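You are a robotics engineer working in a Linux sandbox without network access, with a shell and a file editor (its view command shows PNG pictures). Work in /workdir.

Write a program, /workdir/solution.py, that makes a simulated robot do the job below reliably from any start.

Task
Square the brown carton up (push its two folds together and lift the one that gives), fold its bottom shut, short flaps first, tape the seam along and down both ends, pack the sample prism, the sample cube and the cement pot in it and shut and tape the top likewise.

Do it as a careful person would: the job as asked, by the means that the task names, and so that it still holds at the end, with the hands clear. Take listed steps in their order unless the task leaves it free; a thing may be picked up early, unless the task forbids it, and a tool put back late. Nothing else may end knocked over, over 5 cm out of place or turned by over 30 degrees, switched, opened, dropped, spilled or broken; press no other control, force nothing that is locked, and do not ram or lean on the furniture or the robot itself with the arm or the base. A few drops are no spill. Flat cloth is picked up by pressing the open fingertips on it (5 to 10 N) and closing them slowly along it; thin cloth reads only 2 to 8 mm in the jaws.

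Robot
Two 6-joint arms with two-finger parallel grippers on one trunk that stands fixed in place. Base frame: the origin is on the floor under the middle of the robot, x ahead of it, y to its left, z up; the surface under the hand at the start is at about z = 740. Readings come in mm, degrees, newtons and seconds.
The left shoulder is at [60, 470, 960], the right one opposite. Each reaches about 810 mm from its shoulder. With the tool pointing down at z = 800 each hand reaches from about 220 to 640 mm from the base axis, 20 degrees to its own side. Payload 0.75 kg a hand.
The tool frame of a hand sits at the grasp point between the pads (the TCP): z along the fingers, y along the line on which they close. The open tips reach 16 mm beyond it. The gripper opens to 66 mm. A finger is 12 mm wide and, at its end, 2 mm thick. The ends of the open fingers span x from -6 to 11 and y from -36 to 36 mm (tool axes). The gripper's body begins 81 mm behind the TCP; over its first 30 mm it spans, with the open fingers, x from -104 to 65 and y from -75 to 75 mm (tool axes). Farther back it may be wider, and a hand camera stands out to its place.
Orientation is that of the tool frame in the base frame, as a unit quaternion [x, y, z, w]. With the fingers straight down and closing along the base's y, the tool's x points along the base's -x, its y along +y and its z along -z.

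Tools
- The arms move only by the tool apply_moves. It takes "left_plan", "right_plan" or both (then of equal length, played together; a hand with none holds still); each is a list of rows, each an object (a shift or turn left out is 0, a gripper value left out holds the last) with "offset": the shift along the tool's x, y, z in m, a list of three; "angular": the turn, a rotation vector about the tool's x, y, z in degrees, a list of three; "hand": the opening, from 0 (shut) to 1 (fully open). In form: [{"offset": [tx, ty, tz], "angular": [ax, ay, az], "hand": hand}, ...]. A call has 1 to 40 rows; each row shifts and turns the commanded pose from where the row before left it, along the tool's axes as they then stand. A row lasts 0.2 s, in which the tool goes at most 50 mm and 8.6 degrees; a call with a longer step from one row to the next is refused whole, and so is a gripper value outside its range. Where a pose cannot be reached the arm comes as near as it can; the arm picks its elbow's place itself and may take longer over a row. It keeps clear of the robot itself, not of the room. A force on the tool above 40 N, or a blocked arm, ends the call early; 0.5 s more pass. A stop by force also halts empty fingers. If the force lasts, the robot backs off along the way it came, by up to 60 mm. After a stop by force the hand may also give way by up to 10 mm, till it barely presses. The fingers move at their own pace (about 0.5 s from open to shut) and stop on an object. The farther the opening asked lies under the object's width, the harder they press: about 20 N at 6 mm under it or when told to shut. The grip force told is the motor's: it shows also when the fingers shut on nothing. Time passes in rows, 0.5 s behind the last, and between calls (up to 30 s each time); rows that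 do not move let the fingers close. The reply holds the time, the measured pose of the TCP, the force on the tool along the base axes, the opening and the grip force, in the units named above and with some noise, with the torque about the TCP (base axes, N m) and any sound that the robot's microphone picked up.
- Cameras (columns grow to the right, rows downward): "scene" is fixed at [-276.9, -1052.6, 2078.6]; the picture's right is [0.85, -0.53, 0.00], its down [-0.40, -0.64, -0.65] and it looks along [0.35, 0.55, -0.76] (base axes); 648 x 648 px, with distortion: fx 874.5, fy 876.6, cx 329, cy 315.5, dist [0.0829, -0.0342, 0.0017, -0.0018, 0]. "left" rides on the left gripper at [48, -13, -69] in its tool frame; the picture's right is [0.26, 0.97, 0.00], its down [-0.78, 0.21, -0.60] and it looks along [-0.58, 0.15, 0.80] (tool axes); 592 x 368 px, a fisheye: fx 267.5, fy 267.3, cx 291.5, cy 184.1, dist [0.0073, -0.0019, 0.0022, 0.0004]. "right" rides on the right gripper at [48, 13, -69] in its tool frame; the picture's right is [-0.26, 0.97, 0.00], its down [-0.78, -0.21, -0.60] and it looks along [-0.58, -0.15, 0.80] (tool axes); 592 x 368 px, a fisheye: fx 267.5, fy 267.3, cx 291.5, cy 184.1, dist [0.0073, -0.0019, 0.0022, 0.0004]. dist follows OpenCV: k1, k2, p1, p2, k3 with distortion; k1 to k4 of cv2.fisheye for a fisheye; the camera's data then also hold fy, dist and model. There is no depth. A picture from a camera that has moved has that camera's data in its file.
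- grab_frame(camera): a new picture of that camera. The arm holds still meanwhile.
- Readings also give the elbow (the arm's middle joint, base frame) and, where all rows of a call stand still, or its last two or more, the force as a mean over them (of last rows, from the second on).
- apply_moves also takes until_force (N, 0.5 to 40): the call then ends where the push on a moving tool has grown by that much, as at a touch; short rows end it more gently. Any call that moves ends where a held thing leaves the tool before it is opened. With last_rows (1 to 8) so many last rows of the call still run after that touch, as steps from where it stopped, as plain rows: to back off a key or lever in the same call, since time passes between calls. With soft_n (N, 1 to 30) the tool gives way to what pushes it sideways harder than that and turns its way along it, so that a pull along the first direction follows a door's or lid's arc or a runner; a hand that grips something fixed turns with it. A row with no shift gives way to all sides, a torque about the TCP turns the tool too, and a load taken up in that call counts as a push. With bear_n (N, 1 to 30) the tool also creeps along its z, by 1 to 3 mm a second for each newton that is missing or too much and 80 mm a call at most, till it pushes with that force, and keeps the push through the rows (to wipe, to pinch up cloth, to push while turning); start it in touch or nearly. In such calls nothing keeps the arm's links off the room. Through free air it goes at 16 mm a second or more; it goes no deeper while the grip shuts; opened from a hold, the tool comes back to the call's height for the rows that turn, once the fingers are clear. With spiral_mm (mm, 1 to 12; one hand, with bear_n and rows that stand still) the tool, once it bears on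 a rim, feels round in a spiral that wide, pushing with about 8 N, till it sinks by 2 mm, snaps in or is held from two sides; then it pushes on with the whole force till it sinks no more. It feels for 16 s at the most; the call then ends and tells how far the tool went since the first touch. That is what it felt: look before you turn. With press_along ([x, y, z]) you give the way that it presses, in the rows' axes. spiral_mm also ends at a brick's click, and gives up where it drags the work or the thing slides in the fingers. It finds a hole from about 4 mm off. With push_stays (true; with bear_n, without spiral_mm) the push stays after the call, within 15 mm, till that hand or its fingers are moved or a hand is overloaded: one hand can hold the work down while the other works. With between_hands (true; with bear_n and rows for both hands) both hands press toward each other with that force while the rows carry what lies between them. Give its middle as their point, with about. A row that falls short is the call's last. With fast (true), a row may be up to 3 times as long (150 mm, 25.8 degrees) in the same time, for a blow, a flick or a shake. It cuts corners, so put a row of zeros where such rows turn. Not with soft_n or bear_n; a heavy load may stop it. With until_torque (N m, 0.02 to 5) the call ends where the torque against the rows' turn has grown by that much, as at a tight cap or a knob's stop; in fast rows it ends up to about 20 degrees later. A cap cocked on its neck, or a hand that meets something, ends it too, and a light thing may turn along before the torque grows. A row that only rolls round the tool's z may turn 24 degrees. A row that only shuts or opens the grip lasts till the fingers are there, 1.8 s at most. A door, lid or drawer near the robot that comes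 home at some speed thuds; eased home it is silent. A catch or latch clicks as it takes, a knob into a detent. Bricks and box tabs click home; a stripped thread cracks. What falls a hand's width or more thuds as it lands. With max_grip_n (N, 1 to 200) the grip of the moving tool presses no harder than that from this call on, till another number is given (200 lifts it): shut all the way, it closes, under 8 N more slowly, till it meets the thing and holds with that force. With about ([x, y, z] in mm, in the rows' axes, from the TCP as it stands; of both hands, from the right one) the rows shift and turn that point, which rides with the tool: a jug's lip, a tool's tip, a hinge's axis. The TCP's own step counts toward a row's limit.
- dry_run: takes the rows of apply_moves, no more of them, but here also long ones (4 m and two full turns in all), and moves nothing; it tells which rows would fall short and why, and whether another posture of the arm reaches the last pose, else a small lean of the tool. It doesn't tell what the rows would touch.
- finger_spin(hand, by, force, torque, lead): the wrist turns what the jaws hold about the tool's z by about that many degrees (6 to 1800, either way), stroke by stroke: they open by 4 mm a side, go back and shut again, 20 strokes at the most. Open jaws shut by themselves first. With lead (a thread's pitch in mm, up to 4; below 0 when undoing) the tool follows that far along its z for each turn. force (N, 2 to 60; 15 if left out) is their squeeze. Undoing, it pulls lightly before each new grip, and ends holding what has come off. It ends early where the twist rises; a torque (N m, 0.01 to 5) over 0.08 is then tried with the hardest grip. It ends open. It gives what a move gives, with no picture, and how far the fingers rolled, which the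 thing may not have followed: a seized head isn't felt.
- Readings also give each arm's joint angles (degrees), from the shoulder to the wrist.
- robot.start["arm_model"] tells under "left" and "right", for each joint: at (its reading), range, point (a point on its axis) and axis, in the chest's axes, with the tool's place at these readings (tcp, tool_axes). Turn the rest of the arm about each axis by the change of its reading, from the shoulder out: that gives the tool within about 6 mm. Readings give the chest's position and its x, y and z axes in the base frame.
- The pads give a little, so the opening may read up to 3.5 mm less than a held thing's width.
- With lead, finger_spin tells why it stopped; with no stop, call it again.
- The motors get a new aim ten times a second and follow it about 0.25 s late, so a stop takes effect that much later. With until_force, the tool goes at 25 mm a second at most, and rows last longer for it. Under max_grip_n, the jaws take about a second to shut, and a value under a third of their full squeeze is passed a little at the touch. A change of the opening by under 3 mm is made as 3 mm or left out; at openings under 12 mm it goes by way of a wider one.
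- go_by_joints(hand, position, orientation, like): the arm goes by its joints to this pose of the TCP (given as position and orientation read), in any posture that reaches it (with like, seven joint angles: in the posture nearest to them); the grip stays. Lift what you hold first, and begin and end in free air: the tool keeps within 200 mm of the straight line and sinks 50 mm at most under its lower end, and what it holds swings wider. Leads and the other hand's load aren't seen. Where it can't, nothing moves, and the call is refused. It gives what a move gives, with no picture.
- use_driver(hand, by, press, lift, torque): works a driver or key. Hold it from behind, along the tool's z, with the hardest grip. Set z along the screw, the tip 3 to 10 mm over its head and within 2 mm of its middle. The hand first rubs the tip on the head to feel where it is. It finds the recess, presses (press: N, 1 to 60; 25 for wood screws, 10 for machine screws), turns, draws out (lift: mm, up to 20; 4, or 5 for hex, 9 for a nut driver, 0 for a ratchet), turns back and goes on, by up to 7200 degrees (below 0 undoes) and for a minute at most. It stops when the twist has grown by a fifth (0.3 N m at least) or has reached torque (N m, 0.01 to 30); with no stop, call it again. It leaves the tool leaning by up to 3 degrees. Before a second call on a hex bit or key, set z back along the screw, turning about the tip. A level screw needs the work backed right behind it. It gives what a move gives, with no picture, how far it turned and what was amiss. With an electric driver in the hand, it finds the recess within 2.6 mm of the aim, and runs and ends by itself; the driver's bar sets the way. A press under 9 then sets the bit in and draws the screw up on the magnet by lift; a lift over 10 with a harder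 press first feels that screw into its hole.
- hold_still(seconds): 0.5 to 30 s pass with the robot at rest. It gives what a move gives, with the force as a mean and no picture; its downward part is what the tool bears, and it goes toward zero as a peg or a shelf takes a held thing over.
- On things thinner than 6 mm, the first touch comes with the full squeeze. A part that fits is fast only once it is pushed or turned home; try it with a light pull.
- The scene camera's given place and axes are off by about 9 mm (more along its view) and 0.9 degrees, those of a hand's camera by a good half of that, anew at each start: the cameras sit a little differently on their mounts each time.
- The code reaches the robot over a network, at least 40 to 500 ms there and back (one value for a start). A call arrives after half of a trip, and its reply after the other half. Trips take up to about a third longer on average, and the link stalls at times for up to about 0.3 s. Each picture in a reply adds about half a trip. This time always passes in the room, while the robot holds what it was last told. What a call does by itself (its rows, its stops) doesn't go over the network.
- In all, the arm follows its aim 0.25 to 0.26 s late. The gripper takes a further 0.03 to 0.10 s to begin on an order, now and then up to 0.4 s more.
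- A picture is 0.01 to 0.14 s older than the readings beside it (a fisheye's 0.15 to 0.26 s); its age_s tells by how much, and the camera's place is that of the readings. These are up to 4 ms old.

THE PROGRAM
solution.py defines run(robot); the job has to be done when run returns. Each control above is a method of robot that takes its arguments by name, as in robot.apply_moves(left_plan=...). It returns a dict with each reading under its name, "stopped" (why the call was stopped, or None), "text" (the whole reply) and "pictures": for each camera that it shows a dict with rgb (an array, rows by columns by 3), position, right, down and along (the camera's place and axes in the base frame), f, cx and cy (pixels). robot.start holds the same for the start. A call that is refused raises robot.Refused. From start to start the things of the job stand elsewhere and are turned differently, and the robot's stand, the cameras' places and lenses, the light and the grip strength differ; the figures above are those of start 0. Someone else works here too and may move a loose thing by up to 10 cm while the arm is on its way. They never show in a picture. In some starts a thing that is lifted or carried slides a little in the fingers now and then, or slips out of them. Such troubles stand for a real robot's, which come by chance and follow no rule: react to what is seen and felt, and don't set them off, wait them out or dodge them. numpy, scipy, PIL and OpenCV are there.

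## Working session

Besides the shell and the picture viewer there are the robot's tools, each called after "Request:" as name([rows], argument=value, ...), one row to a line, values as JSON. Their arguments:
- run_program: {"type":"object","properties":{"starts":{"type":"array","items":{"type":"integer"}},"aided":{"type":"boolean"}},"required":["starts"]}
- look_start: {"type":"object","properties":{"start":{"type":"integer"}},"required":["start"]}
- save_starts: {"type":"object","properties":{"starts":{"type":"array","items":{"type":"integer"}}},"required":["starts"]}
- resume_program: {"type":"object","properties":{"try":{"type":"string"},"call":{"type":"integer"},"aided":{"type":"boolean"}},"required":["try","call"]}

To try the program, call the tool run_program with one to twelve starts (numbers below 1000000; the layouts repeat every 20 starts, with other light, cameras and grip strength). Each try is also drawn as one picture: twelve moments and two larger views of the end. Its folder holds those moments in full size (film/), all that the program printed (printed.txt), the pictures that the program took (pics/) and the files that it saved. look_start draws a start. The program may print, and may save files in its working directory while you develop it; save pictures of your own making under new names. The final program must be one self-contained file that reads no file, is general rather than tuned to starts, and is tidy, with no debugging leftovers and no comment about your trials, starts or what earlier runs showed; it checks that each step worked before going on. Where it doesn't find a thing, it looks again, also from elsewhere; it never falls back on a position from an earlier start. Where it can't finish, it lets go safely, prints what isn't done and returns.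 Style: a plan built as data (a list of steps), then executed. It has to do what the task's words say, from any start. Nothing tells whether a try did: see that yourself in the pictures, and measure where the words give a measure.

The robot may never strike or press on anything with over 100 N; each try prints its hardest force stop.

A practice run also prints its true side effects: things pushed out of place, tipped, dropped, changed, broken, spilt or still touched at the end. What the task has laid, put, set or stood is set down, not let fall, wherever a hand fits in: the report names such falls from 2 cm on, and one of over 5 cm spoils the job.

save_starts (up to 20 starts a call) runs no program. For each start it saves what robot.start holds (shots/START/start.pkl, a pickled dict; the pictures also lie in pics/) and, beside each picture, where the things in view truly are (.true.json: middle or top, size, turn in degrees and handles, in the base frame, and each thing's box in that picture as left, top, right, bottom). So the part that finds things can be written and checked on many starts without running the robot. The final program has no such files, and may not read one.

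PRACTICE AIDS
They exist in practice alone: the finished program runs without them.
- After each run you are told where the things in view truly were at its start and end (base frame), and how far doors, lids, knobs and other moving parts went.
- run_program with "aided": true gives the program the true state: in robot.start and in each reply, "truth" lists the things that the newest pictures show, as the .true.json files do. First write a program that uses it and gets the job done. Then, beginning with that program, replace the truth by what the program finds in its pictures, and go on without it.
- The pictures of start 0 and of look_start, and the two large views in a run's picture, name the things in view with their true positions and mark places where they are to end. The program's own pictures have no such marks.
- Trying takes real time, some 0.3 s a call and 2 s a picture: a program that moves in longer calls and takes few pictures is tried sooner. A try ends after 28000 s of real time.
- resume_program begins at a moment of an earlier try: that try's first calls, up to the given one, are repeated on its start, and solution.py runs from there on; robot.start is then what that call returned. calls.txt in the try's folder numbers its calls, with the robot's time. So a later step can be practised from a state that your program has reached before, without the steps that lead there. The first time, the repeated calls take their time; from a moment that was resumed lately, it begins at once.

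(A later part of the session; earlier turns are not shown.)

```bash
cd /workdir && cat src/d_things.py
```

```text
# -------------------------------------------------------------------------------------- things

# The carton's frame sits in its middle: x toward the right wall, y toward the far wall, z along
# the tube. Walls and flaps are listed near, right, far, left.
HALF_LONG, HALF_WIDE, BOARD, FLAP = 120.0, 85.0, 3.5, 86.2
HINGES = vec(55.5, 52, 55.5, 52)
FLAT = 2.2                                              # the angle between the walls of the flat carton
SQUARE = 88.0                                           # that angle as shut flaps hold it
NEAR, RIGHT, FAR, LEFT = range(4)
OPEN, SHUT = np.zeros(4), np.full(4, 90.0)


def carton_shape(shear, upper=OPEN, lower=OPEN):
    wide = HALF_WIDE * heading(shear)
    corners = np.array([-HALF_LONG * X - wide, HALF_LONG * X - wide, HALF_LONG * X + wide, -HALF_LONG * X + wide])
    sides = np.roll(corners, -1, 0) - corners
    inward = np.cross(Z, unit(sides))
    walls = pose(corners + sides / 2 - inward * BOARD / 2, np.stack([unit(sides), inward, np.tile(Z, (4, 1))], -1))
    frames, halves = [walls], [np.column_stack([norm(sides) / 2, [BOARD / 2] * 4, HINGES])]
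    for end, angles in ((1, upper), (-1, lower)):
        frames.append(walls @ pose(end * HINGES[:, None] * Z, spin(0, -end * angles)) @ pose(end * FLAP / 2 * Z))
        halves.append(np.column_stack([norm(sides) / 2 - 2.5, [BOARD / 2] * 4, [FLAP / 2] * 4]))
    return Solid(np.vstack(frames), np.vstack(halves), ["brown"] * 12)


def nudged(T, x):
    """A level pose moved by x[0], x[1] on the table and turned by x[2] about its own origin."""
    return pose(T[:3, 3] + (x[0], x[1], 0), spin(2, x[2]) @ T[:3, :3])


def table_moves(T, reach, step, turn, turn_step):
    """Rigid moves of a thing at T over the table."""
    x = grid(span(reach, step), span(reach, step), span(turn, turn_step))
    return pose(T[:3, 3] + x * (1, 1, 0), spin(2, x[:, 2])) @ pose(-T[:3, 3])


class Carton(namedtuple("Carton", "base stance shear upper lower", defaults=("lying", FLAT, OPEN, OPEN))):
    """The carton: `base` is on the table under its middle or, as it lies, under its lowest wall's."""

    @property
    def frame(self):
        if self.stance == "lying":
            return self.base @ pose((HALF_WIDE * cosd(self.shear), 0, BOARD + HALF_WIDE * sind(self.shear)), spin(0, 90))
        return self.base @ pose({"bottom up": 141.5, "upright": 58.0}[self.stance] * Z)

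    @property
    def along(self):
        return self.base[:3, 0]

    @property
    def solid(self):
        return carton_shape(self.shear, self.upper, self.lower).at(self.frame)

    @property
    def bounds(self):
        return carton_shape(self.shear, self.upper, self.lower).bounds(self.frame)

    def varied(self, x):
        return self._replace(base=nudged(self.base, x), shear=self.shear + x[3], upper=self.upper + x[4:])

    def fitted(self, views, reach):
        """The carton as the pictures show it within `reach` of here, and the fit."""
        carton = self
        for far, turn in ((reach, 30), (18, 6))[reach <= 18:]:
            moves = table_moves(carton.frame, far, far / 9, turn, turn / 4)
            carton = carton._replace(base=sweep(views, carton.solid, moves, far / 9) @ carton.base)
        tube = self.shear != FLAT
        free = np.r_[1, 1, 1, tube and self.upper[NEAR] != 90 and self.lower[NEAR] != 90, tube & (self.upper != 90)]
        found = fit(views, lambda x: carton.varied(x * free).solid, (8, 8, 4, 6, 3, 3, 3, 3), slack=2)
        return carton.varied(found.x * free), found

    def flap_frame(self, flap, angle):
        """On an upper flap's hinge: x along it, z along the flap, y the way in which it folds."""
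        return self.solid.frames[flap] @ pose(HINGES[flap] * Z, spin(0, -angle))

    def shows_raised(self, views, flap, gun):
        """Whether the pictures show brown where a flap that is taken for shut would stick out if it were not."""
        body = self.solid if gun is None else self.solid + GUN.at(gun)
        body.halves += 4
        for angle in range(5, 80, 10):
            points, shares = apply(self.flap_frame(flap, angle), grid(span(110, 10), (0,), range(15, 85, 7))), []
            for view in views:
                eye = view.T[:3, 3]
                uv = view.project(points[view.sees(points) & np.isinf(body.cast(eye, unit(points - eye))[0])])
                if len(uv) > 7:
                    shares.append(np.mean((view.sample("brown", uv) > 0.075) & (view.sample("light", uv) > 0.15)))
            log('   raised?', flap, angle, np.round(shares, 2))  #dev
            if shares and min(shares) > 0.8:
                return True
        return False


def find_sheet(views):
    """Roughly where the flat carton lies."""
    plane = TopView((0, 800), (-700, 400), 6)
    brown = plane.votes(views, "brown", TABLE + 5, 0.075)
    score, x, y, yaw = plane.peaks(range(-180, 0, 3), lambda yaw: plane.respond(
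        brown, yaw, 300, lambda u, v: contrast(rectangle(u, v, 205, 142), rectangle(u, v, 235, 172))))[0]
    log('sheet score', score)  #dev
    if score < 0.25:
        raise Trouble("the flat carton is not to be seen")
    return level(x, y, TABLE, yaw) @ pose(-HALF_WIDE * X)


# A good's frame stands on the table under its middle; the hand closes along its y.
Good = namedtuple("Good", "name half weight solid")
PRISM = Good("sample prism", vec(80, 20, 20), 5.5, block((0, 0, 20), (80, 20, 20), "grey"))
CUBE = Good("sample cube", vec(25, 25, 25), 2.7, block((0, 0, 25), (25, 25, 25), "grey"))
POT = Good("cement pot", vec(27, 27, 23), 1.0, drum((0, 0, 43), 26.2, 2.9, "red") + drum((0, 0, 19), 25.5, 19, "", 4))
GOODS = (POT, PRISM, CUBE)

# The tape gun's frame is on the table under its middle as it lies, x from the handle to the roller.
ROLL, ROLLER, GUN_CENTRE = vec(34.5, 9.5, 32), vec(141, -52, 31), vec(15, -5, 22)
HANDLE = vec(-89.5, -17, 30)
GUN = (drum(ROLL, 52, 24, "orange") + drum(ROLL + 14.5 * Z, 35.5, 10, "blue") + drum(ROLLER, 12, 25, "", 3)
       + block((106, -12.5, 32), (51, 0.3, 24), "orange", -61) + block((20, -6.5, 2.5), (60, 29.5, 1.5), "")
       + block(HANDLE, (63.5, 10.5, 11), "blue") + block(HANDLE, (63.5, 9, 14.5), "blue")
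       + block(HANDLE, (63.5, 5.5, 16), "blue") + block((-33, -17, 12), (7, 10, 8), "blue"))
GUN_BALLS = np.array([(*ROLL, 58), (*ROLLER, 28), (100, -25, 30, 34), (-60, -17, 30, 20), (-100, -17, 30, 20),
                      (-138, -17, 30, 20)])


def fit_on_table(views, solid, guess, reach=0):
    """A solid's pose on the table near a guess, which may be off by `reach`; and the fit."""
    if reach:
        guess = sweep(views, solid.at(guess), table_moves(guess, reach, reach / 7, 10, 2.5), reach / 7) @ guess
    found = fit(views, lambda x: solid.at(nudged(guess, x)), (8, 8, 8), (7, 4, 3), 6)
    return nudged(guess, found.x), found


def good_candidates(views, good, plane):
    """Poses at which the pictures show something like a good's top."""
    top = TABLE + 2 * good.half[2]
    if good is POT:
        red = plane.votes(views, "red", top, 0.08)
        found = plane.peaks([0], lambda yaw: plane.respond(
            red, yaw, 45, lambda u, v: contrast(np.hypot(u, v) < 25, np.hypot(u, v) < 42)), 2)
    else:
        grey = np.clip(plane.median(views, "grey", top), -0.1, 0.16)
        a, b = good.half[:2]

        def edge(normal, half, other):
            def weigh(u, v):
                depth, along = half - (u, v, -u, -v)[normal], (v, u)[normal % 2]
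                strip = (np.abs(along) < other - 2) & (np.abs(depth) < 9)
                return contrast(strip & (depth > 2), strip & (depth < -2))
            return weigh

        def score_at(yaw):
            sides = [plane.respond(grey, yaw, a + 20, edge(k, *((a, b), (b, a))[k % 2])) for k in range(4)]
            return np.minimum(np.array(sides), 0.03).sum(0) + np.min(sides, 0)

        found = plane.peaks(range(0, 180 if a > b else 90, 5), score_at, 4)
    return [level(x, y, TABLE, yaw) for _, x, y, yaw in found]


def find_good(views, good, plane, others=()):
    """A good's pose on the table, or None; `others` are (good, pose) of those known to lie elsewhere."""
    best, place = 0.5, None
    for guess in good_candidates(views, good, plane):
        T, found = fit_on_table(views, good.solid, guess)
        log('   candidate', good.name, T[:2, 3], yaw_of(T), found.count, found.share)  #dev
        apart = all(box_distance(P, other.half, T[:3, 3]) > good.half[1] - 6 for other, P in others)
        if apart and found.count >= 14 and found.share > best:
            best, place = found.share, T
    return place


def find_gun(views):
    """The pose of the lying tape gun, or None."""
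    plane = TopView((100, 800), (-950, -100), 4)
    hub, tape = (plane.votes(views, name, TABLE + 54, limit) for name, limit in (("blue", 0.12), ("orange", 0.08)))
    handle = plane.votes(views, "blue", TABLE + 44, 0.12)
    roll = (plane.respond(hub, 0, 60, lambda u, v: contrast(np.hypot(u, v) < 33, np.hypot(u, v) < 54))
            + plane.respond(tape, 0, 60, lambda u, v: -contrast(np.hypot(u, v) < 37, np.hypot(u, v) < 52)))
    score, x, y, yaw = plane.peaks(range(0, 360, 4), lambda yaw: roll + plane.respond(
        handle, yaw, 200, lambda u, v: contrast(rectangle(u + 128, v + 26, 58, 10), rectangle(u + 128, v + 26, 58, 35))))[0]
    T, found = fit_on_table(views, GUN, level(x, y, TABLE, yaw) @ pose(-ROLL * (1, 1, 0)), 10)
    log('   gun', score, T[:2, 3], yaw_of(T), found.count, found.share)  #dev
    return T if found.share > 0.5 and found.count > 30 else None


def find_table_edges(views):
    """The least x and the greatest y of the table top, where its colour ends."""
    plane = TopView((180, 640), (-120, 560), 4)
    warmth, light = (plane.median(views, name, TABLE) for name in ("brown", "grey"))
    across = np.median(warmth[plane.xs > 300], 0)
    fall = across[:-4] - across[4:]
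    left = plane.ys[2:-2][np.argmax(fall * (plane.ys[2:-2] > 150))] if fall.max() > 0.012 else plane.ys[-1]
    strip = (plane.ys > 0) & (plane.ys < left - 20)
    change = np.median((np.abs(warmth[3:] - warmth[:-3]) * 3 + np.abs(light[3:] - light[:-3]))[:, strip], 1)
    edges = plane.xs[1:-2][(change > 0.06) & (plane.xs[1:-2] < 330)]
    log('   table', fall.max(), change.max())  #dev
    return (edges.max() if len(edges) else plane.xs[0]), left


class Calibration:
    """Finds the errors of arms and cameras, and the flat carton's pose, from sights of its outline."""

    def __init__(self, rig, sheet):
        self.rig, self.guess, self.sheet, self.sights = rig, sheet, sheet, []
        self.x = np.zeros(45)
        self.sigma = np.r_[ERROR_SPREAD, ERROR_SPREAD, 9, 9, 14, 1, 1, 1, 40, 40, 6]

    def add(self, view):
        """Takes a picture in, if the carton's outline is found in it."""
        solid = Carton(self.sheet).solid
        eye = pose(view.T[:3, 3], view.T[:3, :3])
        reach = 9 if view.fisheye else 2.5
        turns = grid(span(reach, reach / 10), span(reach, reach / 10), span(6, 3))
        solid = solid.at(sweep([view], solid, eye @ pose(NONE, from_rotvec(turns)) @ inv(eye)))
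        found = fit([view], lambda x: solid.at(eye @ small(x) @ inv(eye)), (15, 15, 15, 4, 4, 4), (14, 10, 6, 4, 3))
        if found.share < 0.7 or found.count < 40:
            return False
        m = found.matches[0]
        self.sights.append((view, apply(inv(self.sheet), Carton(self.sheet).solid.points(m.box, m.local)), m))
        for scale in (20, 4, 1):
            self.x = robust_fit(self.misses, self.x, self.sigma, scale, 2)
        self.install(self.x)
        return True

    def install(self, x):
        for arm, errors in zip(self.rig.arms.values(), (x[:18], x[18:36])):
            if not np.array_equal(errors, arm.errors):
                arm.set_errors(errors)
        self.rig.scene_shift, self.sheet = small(x[36:42]), nudged(self.guess, x[42:])

    def update(self, view):
        """Gives a picture its camera's pose by the errors as now known."""
        arm = self.rig.arms.get(view.camera)
        view.T = arm.tool(view.q) @ arm.mount if arm else view.given @ self.rig.scene_shift
        return view

    def misses(self, x):
        self.install(x)
        return np.concatenate([((self.update(view).project(apply(self.sheet, points)) - m.uv) * m.normal).sum(1)
                               for view, points, m in self.sights])

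    def agreement(self):
        """For each picture, the share of its edge points that are in accord with the rest."""
        close = np.abs(self.misses(self.x)) < 2
        ends = np.cumsum([len(points) for _, points, _ in self.sights])
        return np.array([part.mean() for part in np.split(close, ends[:-1])])

    def weed(self):
        """Leaves out the pictures that disagree with the rest; gives for each picture whether it was kept."""
        kept = self.agreement() > 0.75
        self.sights = list(itertools.compress(self.sights, kept))
        self.x = robust_fit(self.misses, self.x, self.sigma, 1, 4) if kept.any() else self.x
        self.install(self.x)
        return kept

    def postures(self, side):
        """Joint angles from which a hand sees the carton, each as unlike the earlier ones as can be."""
        middle = apply(self.sheet, (HALF_WIDE + 50 * SIGN[side], 0, 0))
        places = middle + grid(span(210, 70), span(280, 70), (200, 270, 340))
        places = places[(norm(places - middle) < 400) & (norm(places - middle) > 240)]
        q, _ = self.rig.viewpoints(side, middle, places, room=45)
        q = q[(np.abs(q[:, 3]) < 115) & (np.abs(q[:, 5]) < 150)]
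        weights = vec(2, 2, 1.5, 1, 1, 0.6)
        novelty = norm((q - HOME) * weights)
        chosen = q[np.argmin(novelty)]
        while True:
            yield chosen
            novelty = np.minimum(novelty, norm((q - chosen) * weights))
            chosen = q[np.argmax(novelty)]
```

```bash
cd /workdir && cat src/f_goods.py
```

```text
# --------------------------------------------------------------------------------------- goods

LIFT_REACH = {PRISM.name: 520, CUBE.name: 610, POT.name: 630}   # from the left shoulder
PAD_POINT = vec(2, 0, 0)


def reach_of(place):
    return norm(place[..., :2, 3] - shoulder("left")[:2])


def footprint(good, place):
    """Points round a good's foot, for one pose or many."""
    a, b = good.half[:2]
    if good is POT:
        return apply(place, [a * heading(angle) for angle in range(0, 360, 30)])
    return apply(place, [(u, v, 0) for u in np.linspace(-a, a, int(a / 12) + 1) for v in (-b, 0, b)])


def room_from(boxes, points):
    """How far each set of points stays from all the boxes."""
    return np.min([box_distance(*box, points).min(-1) for box in boxes] + [np.full(points.shape[:-2], 1e3)], 0)


def other_things(job, good):
    return [box for name, box in job.obstacles().items() if name in ("carton", "gun", *job.places) and name != good.name]


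def pull_of(good, place):
    """The shift that brings a good near enough to be lifted."""
    excess = reach_of(place) - LIFT_REACH[good.name]
    return unit((shoulder("left") - place[:3, 3]) * (1, 1, 0)) * (excess + 20) * (excess > 0)


def lane_of(good, place):
    """Boxes that cover a good's way as it is pulled in."""
    return [good.solid.bounds(shifted(place, t * pull_of(good, place))) for t in np.linspace(0, 1, 8)]


def working_room(job):
    """Boxes on the table that the carton and the hands at its ends will need."""
    x = job.spot("upright")[0, 3]
    boxes = [(pose((x, 100, TABLE)), vec(62, 125, 50)), (pose((x, -200, TABLE)), vec(190, 285, 50))]
    return boxes + [Carton(base).bounds for base in sheet_path(job)]


def free_spot(job, good, place, avoid):
    """The spot nearest to a place at which a good can be set down and taken again, outside boxes to avoid if there is any."""
    turns = range(-90, 90, 15) if good is PRISM else (0,)
    x = grid(range(220, 660, 10), range(60, 400, 10), turns)
    bearing = atand(x[:, 1] - shoulder("left")[1], x[:, 0] - shoulder("left")[0])
    spots = pose(x * (1, 1, 0) + TABLE * Z, spin(2, bearing + x[:, 2]))
    spots = spots[(reach_of(spots) > 290) & (reach_of(spots) < LIFT_REACH[good.name] - 12)]
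    points = footprint(good, spots)
    edge = np.minimum(points[..., 0].min(1) - max(job.edges[0], PLATFORM_FRONT + 40), job.edges[1] - points[..., 1].max(1))
    shortfall = 30 * np.maximum(0, 32 - room_from(other_things(job, good), points)) + 30 * np.maximum(0, 18 - edge)
    for weight, boxes in avoid:
        shortfall += weight * np.clip(14 - room_from(boxes, points), 0, 60)
    return spots[np.argmin(shortfall + 0.1 * norm(spots[:, :3, 3] - place[:3, 3]))]


def grasps_of(job, good, lean):
    """Poses in which the left hand can take a good, the best first."""
    place, arm, rated = job.places[good.name], job.left, []
    outward = unit((place[:3, 3] - shoulder("left")) * (1, 1, 0))
    for turn in range(0, 360, {PRISM.name: 180, CUBE.name: 90, POT.name: 30}[good.name]):
        toward, top = heading(yaw_of(place) + turn), place[:3, 3] + (2 * good.half[2] - 4) * Z
        try:
            T = arm.within_reach(lambda angle: pointing(top, toward, 90 - angle, at=PAD_POINT), lean)
        except Trouble:
            continue
        q = arm.joints(T)
        if easy(q) and toward @ outward > -0.35:
            room = job.clearance("left", q, ignore=(good.name, "table", "beyond"))
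            rated.append((min(room, 12) + 4 * toward @ outward - 60 * T[2, 2] - 0.008 * gap(T, arm.goal)[1], T))
    if not rated:
        raise Trouble(f"the {good.name} is out of reach")
    return max(rated, key=lambda r: r[0])[1]


def look_again(job, good, reach=14):
    """Measures a good with the left camera as it stands, or else searches for it; gives how far off it was."""
    before = job.places[good.name]
    place, found = fit_on_table([job.look("left")], good.solid, before, reach)
    truth_place(good.name, place, found)  #dev
    if found.share > 0.5 and found.count >= 14:
        job.places[good.name] = place
        return gap(before, place)[0]
    job.find_goods([good])
    return np.inf


def hover_over(job, good, target):
    """Takes the left hand over target(), a pose that depends on the good's place, till the good is seen to stay."""
    for _ in range(4):
        job.travel("left", shifted(target(), -65 * target()[:3, 2]))
        if look_again(job, good) < 10 and gap(target(), job.left.goal)[1] < 35:
            return target()
    raise Trouble(f"the {good.name} does not stay in its place")


def pull_in(job, good):
    """Draws a good that is too far out to be lifted toward the arm, with the fingertips on its top."""
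    def on_top(part=0.0, above=0.0):
        place = job.places[good.name]
        pull = pull_of(good, place)
        outward = unit((place[:3, 3] - shoulder("left")) * (1, 1, 0))
        point = place[:3, 3] + (2 * good.half[2] + above) * Z + 5 * outward + part * pull
        return job.left.within_reach(lambda lean: pointing(point, outward, 88 - lean))

    job.grip("left", 0)
    hover_over(job, good, on_top)
    pull = pull_of(good, job.places[good.name])
    trim = job.settle("left", on_top(0, 8), axes=(1, 1, 0))
    job.move(speed=8, left=(shifted(on_top(), trim), -8 * Z))
    job.move(speed=8, left=[(shifted(on_top(part), trim), 3.5 * unit(pull) - 8 * Z) for part in np.linspace(0, 1, 6)])
    job.move(speed=8, left=[on_top(1), on_top(1, 70)])
    job.places[good.name] = shifted(job.places[good.name], pull)
    look_again(job, good, 28)


def take(job, good, lean=0):
    """Lifts a good with the left hand."""
    arm = job.left
    job.grip("left", 1)
    T = hover_over(job, good, lambda: grasps_of(job, good, lean))
    if reach_of(job.places[good.name]) > LIFT_REACH[good.name] + 15:
        raise Trouble(f"the {good.name} lies too far out to be lifted")
    trim = job.settle("left", shifted(T, -26 * T[:3, 2]))
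    place, found = fit_on_table([job.look("left")], good.solid, job.places[good.name], 14)
    truth_place(good.name, place, found)  #dev
    if found.share < 0.25 or gap(place, job.places[good.name])[0] > 8:
        raise Trouble(f"the {good.name} is no longer under the hand")
    job.settle("left", shifted(T, trim))
    job.grip("left", 0)
    if abs(job.grip("left", 0) - 2 * good.half[1] + 2) > 5:
        raise Trouble(f"the hand has missed the {good.name}")
    hold = inv(arm.tool()) @ job.places.pop(good.name)
    job.holds["left"] = (good, hold)
    centres = apply(hold, [(u, 0, good.half[2]) for u in span(good.half[0] - good.half[1], 30)])
    arm.load, arm.cargo = (good.weight, centres.mean(0)), np.column_stack([centres, [1.3 * good.half[1]] * len(centres)])
    job.shift("left", 80 * Z, speed=12)
    truth_hold(job, good)  #dev


def release(job, T):
    """Lowers the left hand to T, where what it holds stands, and lets go gently."""
    arm = job.left
    trim = job.settle("left", shifted(T, 14 * Z))
    job.move(speed=4, left=shifted(T, trim - 2 * Z))
    arm.load = (0.0, NONE)
    job.move(rest=2, left=shifted(T, trim - 2 * Z))
    for opening in np.linspace(arm.width / 66 + 0.1, 1, 3):
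        job.grip("left", min(opening, 1))
    job.forget_hold("left")


def put_down(job, spot):
    """Carries the held good to a place on the table."""
    good, hold = job.holds["left"]
    log('  aside', good.name, spot[:2, 3], yaw_of(spot))  #dev
    targets = [spot @ pose(NONE, spin(2, turn)) @ inv(hold) for turn in range(0, 360, 180 if good is PRISM else 90)]
    outward = unit((spot[:3, 3] - shoulder("left")) * (1, 1, 0))
    T = min(targets, key=lambda T: T[:3, 0] @ outward)
    T = job.left.within_reach(lambda lean: turned(T, np.cross(outward, Z), lean, spot[:3, 3]))
    job.travel("left", shifted(T, 80 * Z))
    release(job, T)
    job.places[good.name] = level(*(T @ hold)[:2, 3], TABLE, yaw_of(T @ hold))
    job.shift("left", -70 * T[:3, 2])
    look_again(job, good)


def arrange(job, goods, needed):
    """Brings goods within lifting reach, and all goods out of the needed boxes."""
    for _ in range(12):
        lying = [good for good in GOODS if good.name in job.places]
        far = [good for good in lying if pull_of(good, job.places[good.name]).any()]
        lanes = {good.name: lane_of(good, job.places[good.name]) for good in far}

        def within(boxes, good, margin):
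            return room_from(boxes, footprint(good, job.places[good.name])) < margin

        def lanes_but(good):
            return [box for name, lane in lanes.items() if name != good.name for box in lane]

        wanted = [good for good in far if good.name in [g.name for g in goods] or within(needed, good, 0)]
        free = [good for good in far if not any(within(lanes[good.name], other, 8) for other in lying if other is not good)]
        near = [good for good in lying if good.name not in lanes]
        blocking = [good for good in near if wanted and within(lanes_but(good), good, 8)]
        in_the_way = [good for good in near if within(needed, good, 0)]
        if wanted and free:
            pull_in(job, free[0])
        elif blocking or in_the_way:
            good = max(blocking or in_the_way, key=lambda g: g.half[0])
            spot = free_spot(job, good, job.places[good.name], [(10, lanes_but(good)), (2, needed)])
            take(job, good)
            put_down(job, spot)
        elif wanted:
            pull_in(job, min(wanted, key=lambda g: reach_of(job.places[g.name])))
        else:
            return
    raise Trouble("the goods cannot be brought out of the way")


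def make_room(job):
    arrange(job, GOODS, working_room(job))
    job.go_home("left")


# Where each good goes: along and across the carton, and the hand's lean along and across it.
BERTHS = {PRISM.name: (-28, 44.5, 0, 24), CUBE.name: (18, -6, 10, 0), POT.name: (-44, -4, 0, 0)}
FLOOR = TABLE + 2 * BOARD


def pack(job, good):
    """Sets a good down in the carton; the prism by the far wall, which takes a hand that leans."""
    along, across, lean, tilt = BERTHS[good.name]
    if good.name in job.packed:
        return

    def inside(above, part=1.0):
        base = job.carton.base

        def hand(angle):
            T = turned(pointing(NONE, base[:3, 0], 90 - angle), base[:3, 0], tilt, NONE)
            lowest = footprint(good, T @ hold)[:, 2].min()
            middle = apply(T @ hold, good.half[2] * Z)
            return shifted(T, (apply(base, (along, across * part, 0)) - middle) * (1, 1, 0) + (FLOOR + above - lowest) * Z)

        return job.left.within_reach(hand, lean)

    arrange(job, [good], [])
    take(job, good, lean)
    T, hold = job.left.goal, job.holds["left"][1]
    job.travel("left", shifted(T, (1010 - T[2, 3]) * Z + unit(shoulder("left") - T[:3, 3]) * (1, 1, 0) * max(0, reach_of(T) - 490)))
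    job.approach(lambda _: {"left": inside(225, 0.65)}, None)
    job.move(speed=15, left=[inside(160, 0.65), inside(105), inside(40)])
    T = inside(0)
    release(job, T)
    job.move(speed=12, left=[shifted(T, -38 * T[:3, 2]), inside(95, 0.8), inside(215, 0.65)])
    berth = level(*apply(T @ hold, good.half[2] * Z)[:2], FLOOR, yaw_of(T @ hold))
    view = job.look_at("left", berth[:3, 3], apply(job.carton.base, (-30, -10, 290)))
    top = apply(berth, grid(span(0.6, 0.2), span(0.6, 0.2), (2,)) * good.half)
    uv = view.project(top[view.sees(top)])
    shown = view.sample("red", uv) > 0.08 if good is POT else view.sample("brown", uv) < 0.075
    truth_place(good.name, berth); log('   shown', len(uv), np.mean(shown), np.median(view.sample("brown", uv)), np.median(view.sample("red", uv)))  #dev
    if shown.sum() < 0.6 * len(uv):
        raise Trouble(f"the {good.name} is not seen at its place in the carton")
    job.packed[good.name] = inv(job.carton.base) @ berth
```

```bash
cd /workdir && cat src/g_carton.py
```

```text
# -------------------------------------------------------------------------------------- carton

def find_carton(job):
    """Measures the carton when it is not known how its walls and flaps stand."""
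    guesses = []
    for carton in filter(None, (job.carton, job.turning)):
        guesses.append(carton)
        if carton.stance == "lying":
            guesses += [carton._replace(shear=shear) for shear in (FLAT, 12, 24, 36, 50, 64, 78)]
        else:
            guesses += [carton._replace(upper=vec(long, short, long, short)) for long, short in
                        ((0, 0), (0, 22), (0, 45), (0, 65), (0, 85), (22, 90), (45, 90), (68, 90), (90, 90))]
    job.look_round_carton(guesses=guesses)
    job.turning = None


def sheet_path(job):
    """Base poses through which the flat carton can slide to its spot, well clear of the gun."""
    start, goal = job.carton.base, job.spot("lying")
    middle = pose(HALF_WIDE * X)
    A, B = start @ middle, goal @ middle
    rim = [(u, v, 0) for u in np.linspace(-120, 290, 15) for v in (-142, -70, 0, 70, 142)]
    rated = []
    for left, early in itertools.product((0, 30, 60), (0, 0.5, 1)):
        via = pose(A[:3, 3] + (0.5 + early / 2) * (B[:3, 3] - A[:3, 3]) + left * Y, blend(A, B, 0.5 - early / 2)[:3, :3])
        path = [blend(P, Q, t) @ inv(middle) for P, Q in ((A, via), (via, B)) for t in (0.25, 0.5, 0.75, 1)]
        room = room_from([GUN.bounds(job.gun)], apply(np.array(path), rim)).min()
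        rated.append((min(room, 15) - 0.03 * left - early, [start] + path))
    return max(rated, key=lambda r: r[0])[1]


def slide_grips(job, path):
    """For each hand that can follow, its poses with the fingertips on the flat carton along a path."""
    grips = {}
    for side, offsets in (("left", (-85, -45, 0)), ("right", (250, 210, 170))):
        arm, rated = job.arms[side], []
        for u, v, down in itertools.product(offsets, (0, -35, 35), (88, 75, 62, 52, 43)):
            points = apply(np.array(path), [(u, v, 10)])[:, 0]
            toward = unit((points.mean(0) - shoulder(side)) * (1, 1, 0))
            poses = np.array([pointing(point, toward, down) for point in points])
            q = arm.joints(poses)
            if max(map(arm.stretch, poses)) < REACH and easy(q).all() and points[:, 0].min() > job.edges[0] + 12:
                room = job.clearance(side, q, ignore=("carton", "table", "beyond")).min()
                rated.append((min(room, 15) + 0.2 * down - 0.03 * abs(u - offsets[0]) - 0.03 * abs(v), poses))
        if rated:
            grips[side] = max(rated, key=lambda r: r[0])[1]
    if not grips:
        raise Trouble("the flat carton is out of reach")
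    return grips


def slide_into_place(job, slack=0):
    """Slides the flat carton to where both hands can work on it."""
    for _ in range(6):
        off = job.carton.base[:3, 3] - job.spot("lying")[:3, 3]
        if abs(off[0] - 2.5) < 7.5 + slack / 2 and abs(off[1]) < 12 + slack and gap(job.carton.base, job.spot("lying"))[1] < 2.5 + slack / 5:
            return
        above = (65 + 170 * sind(job.carton.shear)) * Z
        job.approach(lambda _: {side: shifted(poses[0], above) for side, poses in slide_grips(job, sheet_path(job)).items()})
        path = sheet_path(job)
        grips = slide_grips(job, path)
        job.move(**{side: [shifted(poses[0], 12 * Z)] for side, poses in grips.items()})
        grips = {side: pose((job.feel(side, poses[0]) - 1) * Z) @ poses for side, poses in grips.items()}
        job.move(speed=8, **{side: (poses[0], -7 * Z) for side, poses in grips.items()})
        job.move(speed=10, turn=3, **{side: [(B, 3.3 * unit(B[:3, 3] - A[:3, 3]) - 7 * Z) for A, B in zip(poses, poses[1:])]
                                      for side, poses in grips.items()})
        job.move(speed=10, **{side: [(poses[-1], -3 * Z), shifted(poses[-1], 5 * Z), shifted(poses[-1], above + 20 * Z)]
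                              for side, poses in grips.items()})
        job.carton = job.carton._replace(base=path[-1])
        job.measure_carton(*grips)
    raise Trouble("the flat carton does not come to its place")


SQUEEZE_HEIGHTS = (9.7, 11.2, 8.2, 12.5)                # over the table, of the fingertip that is to lift the right fold
# The right wall's angle and the squeeze between the folds, in stages after each of which the lift is checked.
RAISING = (((5, 15), (10, 14), (15, 12), (20, 10)), ((30, 8), (40, 6)), ((50, 5), (60, 4), (70, 3), (78, 3)))
ASTRIDE = 33.0                                          # the opening of the fingers that bend the walls


def at_left_fold(carton, u, z):
    return pointing(apply(carton.base, (u, 0, z)), carton.along, 50, roll=-90)


def at_right_fold(carton, u, z, down=70):
    return pointing(apply(carton.base, (u, 0, z)), -carton.along, down, roll=90)


def on_arc(angle):
    """Where the right fold is, along and above the base, with the right wall raised by an angle."""
    return 122 + 170 * cosd(angle), 4.5 + 170 * sind(angle)


def astride(carton, angle, above=0.0, back=0.0):
    """The right hand with one finger on the right wall, raised by an angle, and the other on the top."""
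    down = 62 + max(angle - 90, 0) / 5
    u, z = 120 + 170 * cosd(angle) + BOARD, 2 * BOARD + 170 * sind(angle) + above
    u -= ASTRIDE * (sind(down) / 2 + cosd(down) * cosd(max(angle, down)) / sind(max(angle, down)))
    return at_right_fold(carton, u + back * cosd(down), z - ASTRIDE / 2 * cosd(down) + back * sind(down), down)


def come_to_folds(job):
    """Sets the left fingertips down at the left fold, and has the right hand wait over the right one."""
    def waiting(carton):
        return {"left": at_left_fold(carton, -150, 90), "right": astride(carton, carton.shear, back=100)}

    job.approach(waiting)
    job.move(left=at_left_fold(job.carton, -146, 14))
    job.settle("left", at_left_fold(job.carton, -134, 3))


def raise_fold(job, height):
    """Pushes the two folds together, lifts the right one and lets it sink back as far as it will."""
    carton = job.carton
    along, stop = carton.along, at_left_fold(carton, -122, 0)
    job.move(right=at_right_fold(carton, 312, 22))
    height += job.feel("right", at_right_fold(carton, 306, 0))
    trim = job.settle("right", at_right_fold(carton, 299, height), axes=(0, 0, 1))
    pusher = shifted(at_right_fold(carton, 292, height), trim)
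    job.move(speed=8, rest=2, left=(at_left_fold(carton, -122, 1), 2 * along), right=(pusher, -2 * along))
    job.move(speed=8, left=(stop, 2 * along - 6 * Z))
    job.move(speed=8, rest=3, left=(stop, 15 * along - 6 * Z), right=(pusher, -15 * along))
    log('  squeeze', height, apply(inv(carton.base), job.left.tip), apply(inv(carton.base), job.right.tip))  #dev
    for stage in RAISING:
        left, right = [], []
        for angle, force in stage:
            u, z = on_arc(angle)
            line = unit((u + 120) * along + (z - 4) * Z)
            left.append((stop, force * (line @ along) * along - 6 * Z))
            right.append((at_right_fold(carton, u, z, 70 - angle / 10), -force * line))
        job.move(speed=8, left=left, right=right)
        miss = norm(job.right.tip - job.left.tip) - norm(apply(right[-1][0], FINGERTIP) - apply(stop, FINGERTIP))
        log('  raised', angle, 'miss', miss, apply(inv(carton.base), job.left.tip), apply(inv(carton.base), job.right.tip), brief('right wall'))  #dev
        if not -12 < miss < 10:
            break
    sinking = [at_right_fold(carton, *on_arc(lower), 70 - lower / 10) for lower in range(angle - 10, 20, -10)]
    job.move(speed=10, left=at_left_fold(carton, -126, 4), right=sinking + [at_right_fold(carton, 325, min(z, 70))])
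    job.move(left=at_left_fold(carton, -150, 90), right=at_right_fold(carton, 325, 160))


def bend_walls(job):
    """Leads the raised fold on, far beyond square, so that the walls spring back to about square."""
    carton, along = job.carton, job.carton.along
    job.grip("right", ASTRIDE / 66)
    job.move(speed=8, left=[at_left_fold(carton, -122, 1), (at_left_fold(carton, -122, 0), 2 * along - 6 * Z)],
             right=[shifted(astride(carton, carton.shear, 0, back), 14 * along) for back in (30, 0)])
    job.move(speed=8, right=[(astride(carton, angle), -3 * along) for angle in np.linspace(carton.shear, 86, 8)])
    job.move(speed=8, rest=2, right=(astride(carton, 87), -3 * along - 10 * Z))
    trim = job.right.tool()[2, 3] - job.right.goal[2, 3]
    log('  astride', trim, apply(inv(carton.base), job.right.tip), brief('right wall'))  #dev
    job.move(speed=8, right=(astride(carton, 87, trim), -3 * along - 10 * Z))
    job.move(speed=20, left=[at_left_fold(carton, u, z) for u, z in ((-140, 20), (-160, 100), (-260, 230))])
    job.move(speed=8, rest=5, right=[(astride(carton, angle, trim), -2 * along - force * Z)
                                     for angle, force in ((95, 9), (105, 6), (115, 4), (125, 3), (134, 3))])
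    job.move(speed=8, right=[astride(carton, angle, trim + above) for angle, above in zip(range(125, 70, -10), (1, 1, 1, 1, 2, 9))])
    job.move(right=astride(carton, 70, 30, 50))


def open_carton(job):
    """Opens the flat carton so far that its right fold stays off the table."""
    for height in SQUEEZE_HEIGHTS:
        if job.carton.shear > 4.5:
            break
        slide_into_place(job)
        come_to_folds(job)
        raise_fold(job, height)
        job.carton = job.carton._replace(shear=24)
        find_carton(job)
    if job.carton.shear <= 4.5:
        raise Trouble("the right fold does not come up")


def square_up(job):
    """Makes the opened carton a tube that stands about square by itself."""
    if job.carton.stance == "lying" and job.carton.shear < 62:
        slide_into_place(job, 25)
        come_to_folds(job)
        bend_walls(job)
        job.carton = job.carton._replace(shear=75)
        find_carton(job)
    if job.carton.shear < 62:
        raise Trouble("the carton has not stayed open")


def pinch(place, along, roll, down, spread=0, force=0):
    """Both hands' poses and pushes with the fingertips on the short walls, to either side of a place."""
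    return {side: (pointing(place + sign * (124 + spread) * along, -sign * along, down, roll * sign), -sign * force * along)
            for side, sign in SIGN.items()}


def turn_between_hands(job, point, rolls, down, opening, pivot, goal):
    """Lifts the carton by a point on its short walls, turns it away from the robot and sets it down as `goal`."""
    def hands(*stops):
        legs = [pinch(place, along, roll, down, spread, force) for place, along, roll, spread, force in stops]
        return {side: [leg[side] for leg in legs] for side in SIDES}

    def waiting(carton):
        poses = pinch(apply(carton.frame, point) + 130 * Z, carton.along, rolls[0], down, 55)
        return {side: T for side, (T, _) in poses.items()}

    job.approach(waiting, opening, wrist_up=True)
    start, along, force = apply(job.carton.frame, point), job.carton.along, 9.5
    job.move(**hands((start, along, rolls[0], 40, 0)))
    job.measure_carton(*SIDES)
    start, along = apply(job.carton.frame, point), job.carton.along
    job.move(speed=6, rest=2, **hands((start, along, rolls[0], 12, 0), (start, along, rolls[0], 0, 0), (start, along, rolls[0], 0, force)))
    log('  pinched', job.left.tip - start, job.right.tip - start)  #dev
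    turn = goal.base[:3, :3] @ spin(0, rolls[0] - rolls[1]) @ job.carton.base[:3, :3].T
    end = goal.frame[:3, 3] + turn @ (start - job.carton.frame[:3, 3]) * (1, 0, 1)
    pivot = vec(pivot[0], (start[1] + end[1]) / 2, pivot[1])
    job.turning = goal
    rolling = [(pivot, goal.along, roll, 0, force) for roll in np.linspace(*rolls, 4)]
    job.move(speed=14, **hands((start + 35 * Z, along, rolls[0], 0, force), *rolling, (end + 28 * Z, goal.along, rolls[1], 0, force)))
    log('  turned', job.left.tip - end, job.right.tip - end)  #dev
    job.move(speed=5, rest=2, **hands((end - 4 * Z, goal.along, rolls[1], 0, force)))
    job.move(speed=6, **hands((end - 4 * Z, goal.along, rolls[1], 0, 0), (end, goal.along, rolls[1], 25, 0)))
    job.move(**hands((end + 190 * Z, goal.along, rolls[1], 50, 0)))
    job.carton, job.turning = goal, job.carton
    job.look_round_carton()
    job.turning = None


def stand_bottom_up(job):
    if job.carton.stance == "lying":
        point = vec(28 * cosd(job.carton.shear) / sind(job.carton.shear), 28, 0)
        turn_between_hands(job, point, (-90, 0), 0, 1, (350, 942), Carton(job.spot("bottom up"), "bottom up", 86))


def turn_upright(job):
    if job.carton.stance == "bottom up":
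        goal = Carton(job.spot("upright"), "upright", 180 - SQUARE, OPEN, SHUT)
        turn_between_hands(job, -38 * Z, (-85, 95), 5, 0, (352, 915), goal)


TOP, SEAM_FORCE = 57.3, 13.0                            # the shut flaps' height over the middle; what holds them
CREASE_ANGLES, CREASE_MOMENTS = (0, 12, 30, 60, 90, 160), vec(0, 200, 330, 420, 450, 500)    # N mm, of a long flap
# How a fingertip leads a flap: where on it, and with what heading (from the carton's x), dip and roll of the hand.
Stroke = namedtuple("Stroke", "flap offset radius bearing dips roll")
FOLD_LEFT = Stroke(LEFT, 0, 60, 0, (35, 58, 69, 85), 0)
FOLD_RIGHT = Stroke(RIGHT, 0, 60, 180, (35, 58, 69, 85), 0)
HOLD_LEFT = Stroke(LEFT, 42, 40, 0, (33, 33, 33, 33), 0)
FOLD_NEAR = Stroke(NEAR, 10, 66, 70, (33, 45, 45, 45), 90)
FOLD_FAR = Stroke(FAR, -10, 56, 210, (50, 50, 50, 50), 0)
EASE_FAR = FOLD_FAR._replace(offset=0, radius=74)       # takes less force, for a carton that is not pushed back


def on_flap(job, side, stroke, angle, force=0.0, away=0.0, above=0.0):
    """The pose that has a fingertip on a flap at an angle, and a push that folds the flap on."""
    flap = job.carton.flap_frame(stroke.flap, angle)
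    point = apply(flap, (stroke.offset, -3.3 - away, stroke.radius)) + above * Z
    bearing, dip = yaw_of(job.carton.base) + stroke.bearing, np.interp(angle, (0, 90, 130, 160), stroke.dips)
    T = job.arms[side].within_reach(lambda turn: pointing(point, heading(bearing - turn), dip, stroke.roll))
    return T, force * flap[:3, 1]


def come_to_flaps(job, **strokes):
    """Brings shut fingertips to just outside standing flaps."""
    job.approach(lambda _: {side: on_flap(job, side, stroke, 0, away=55, above=45)[0] for side, stroke in strokes.items()})
    job.move(**{side: [on_flap(job, side, stroke, 0, away=away)[0] for away in (40, 14)] for side, stroke in strokes.items()})


def fold(job, angles, **strokes):
    """Leads flaps through angles; each hand pushes as much more or less as it takes to keep up."""
    extra = dict.fromkeys(strokes, 0.0)
    for angle in angles:
        for _ in range(4):
            aims = {side: on_flap(job, side, stroke, angle, 1) for side, stroke in strokes.items()}
            forces = {side: np.interp(angle, CREASE_ANGLES, CREASE_MOMENTS) * (0.7 if stroke.flap % 2 else 1) / stroke.radius
                      for side, stroke in strokes.items()}
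            job.move(speed=9, **{side: (T, max(forces[side] + extra[side], 0) * normal) for side, (T, normal) in aims.items()})
            lags = {side: (apply(T, FINGERTIP) - job.arms[side].tip) @ normal for side, (T, normal) in aims.items()}
            log('  fold', angle, *[f"{s[0]} lag {lags[s]:.1f} f {forces[s] + extra[s]:.1f} e {job.arms[s].tip - apply(aims[s][0], FINGERTIP)}" for s in aims], *flaps('top' if job.carton.stance == 'upright' else 'bottom'), brief('brown carton'))  #dev
            for side, (_, normal) in aims.items():
                extra[side] = np.clip(extra[side] + 0.6 * lags[side] / (job.arms[side].compliance(normal) + 0.7), -3, 4.5)
            if max(lags.values()) > 14:
                raise Trouble(f"a flap does not fold to {angle} degrees")
            if max(lags.values()) < 4.5:
                break


def let_spring_back(job, **strokes):
    job.move(speed=12, **{side: [on_flap(job, side, stroke, angle)[0] for angle in (130, 110, 90, 70, 50)]
                          for side, stroke in strokes.items()})
    job.move(**{side: on_flap(job, side, stroke, 0, away=50, above=70)[0] for side, stroke in strokes.items()})


def set_flaps(job, angle, *flaps):
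    upper = job.carton.upper.copy()
    upper[list(flaps)] = angle
    job.carton = job.carton._replace(upper=upper)


def hold_seam(job):
    """Slides the left fingertips from the near flap onto the seam, so that they hold both long flaps alone."""
    across, ahead, nudge = FOLD_NEAR._replace(radius=92.5), job.carton.frame[:3, 1], 0.7
    job.move(speed=6, right=on_flap(job, "right", FOLD_FAR, 90, 11))
    job.move(speed=5, left=on_flap(job, "left", FOLD_NEAR, 84, 5))
    for angle, force in ((85, 4), (90, SEAM_FORCE)):
        T, push = on_flap(job, "left", across, angle, force)
        for _ in range(5):
            job.move(speed=5, left=(T, push + nudge * ahead))
            log('  crossing', nudge, apply(inv(job.carton.frame), job.left.tip))  #dev
            short = (apply(T, FINGERTIP) - job.left.tip) @ ahead
            if short < 3:
                break
            nudge += min(0.15 * short, 1)
        nudge = min(nudge, 0.7) + np.clip(0.15 * short, -1.2, 0)
    job.move(speed=5, left=(T, push))
    job.move(speed=8, right=on_flap(job, "right", FOLD_FAR, 65)[0])
    job.shift("right", 70 * Z + 80 * job.carton.along)
    set_flaps(job, 90, NEAR, FAR)
    job.carton = job.carton._replace(shear=SQUARE if job.carton.stance == "bottom up" else 180 - SQUARE)
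    job.grip("right", 1)
    views = job.look_round_carton(("right",))
    tip = apply(inv(job.carton.frame), job.left.tip)
    log('  held', tip)  #dev
    if tip[2] > TOP + 7 or any(job.carton.shows_raised(views, flap, job.gun) for flap in (NEAR, FAR)):
        raise Trouble("the long flaps are not held shut")
    job.pressing = True


def press_seam(job):
    """Sets the left fingertips on the seam of long flaps that tape holds already."""
    across = FOLD_NEAR._replace(radius=88)
    job.approach(lambda _: {"left": on_flap(job, "left", across, 90, above=70)[0]})
    trim = job.settle("left", on_flap(job, "left", across, 90, above=14)[0], axes=(1, 1, 0))
    T, push = on_flap(job, "left", across, 90, SEAM_FORCE)
    job.move(speed=5, left=[shifted(T, trim), (T, push)])
    job.pressing = True


SHORT_ANGLES, LONG_ANGLES = (0, 15, 30, 45, 60, 75, 90), (0, 8, 16, 24, 32, 42, 54, 66, 78, 88)
OVER_ANGLES = (105, 120, 135, 146, 152, 152)


def short_flaps_in(job):
    return job.carton.upper[[LEFT, RIGHT]].min() > 72


def shut_long_flaps(job):
    if job.pressing:
        return
    if (job.carton.upper == SHUT).all():
        return press_seam(job)
    come_to_flaps(job, left=FOLD_NEAR, right=FOLD_FAR)
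    fold(job, LONG_ANGLES, left=FOLD_NEAR, right=FOLD_FAR)
    hold_seam(job)


def shut_bottom(job):
    """The empty carton slides easily, so opposite flaps are folded together; the short ones far in, so that they stay."""
    if not short_flaps_in(job):
        come_to_flaps(job, left=FOLD_LEFT, right=FOLD_RIGHT)
        fold(job, SHORT_ANGLES + OVER_ANGLES, left=FOLD_LEFT, right=FOLD_RIGHT)
        let_spring_back(job, left=FOLD_LEFT, right=FOLD_RIGHT)
        set_flaps(job, 90, LEFT, RIGHT)
    shut_long_flaps(job)


def shut_top(job):
    """The goods leave room to fold only the right short flap far in; the left one is held till the far flap lies on it."""
    if short_flaps_in(job):
        return shut_long_flaps(job)
    come_to_flaps(job, left=HOLD_LEFT, right=FOLD_RIGHT)
    fold(job, SHORT_ANGLES, left=HOLD_LEFT, right=FOLD_RIGHT)
    job.move(speed=5, left=on_flap(job, "left", HOLD_LEFT, 92, 8))
    fold(job, OVER_ANGLES, right=FOLD_RIGHT)
    let_spring_back(job, right=FOLD_RIGHT)
    set_flaps(job, 90, LEFT, RIGHT)
    come_to_flaps(job, right=EASE_FAR)
    job.move(speed=5, left=(job.left.goal, 2 * job.carton.frame[:3, 1] - 12 * Z))
    fold(job, LONG_ANGLES, right=EASE_FAR)
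    job.move(speed=5, right=[on_flap(job, "right", FOLD_FAR, 88, 7), on_flap(job, "right", FOLD_FAR, 90, 11)])
    job.move(speed=5, left=(job.left.goal, -3 * Z))
    job.shift("left", 15 * Z, 115 * Z - 60 * job.carton.along, speed=15)
    set_flaps(job, 90, FAR)
    come_to_flaps(job, left=FOLD_NEAR)
    fold(job, LONG_ANGLES, left=FOLD_NEAR)
    hold_seam(job)
```

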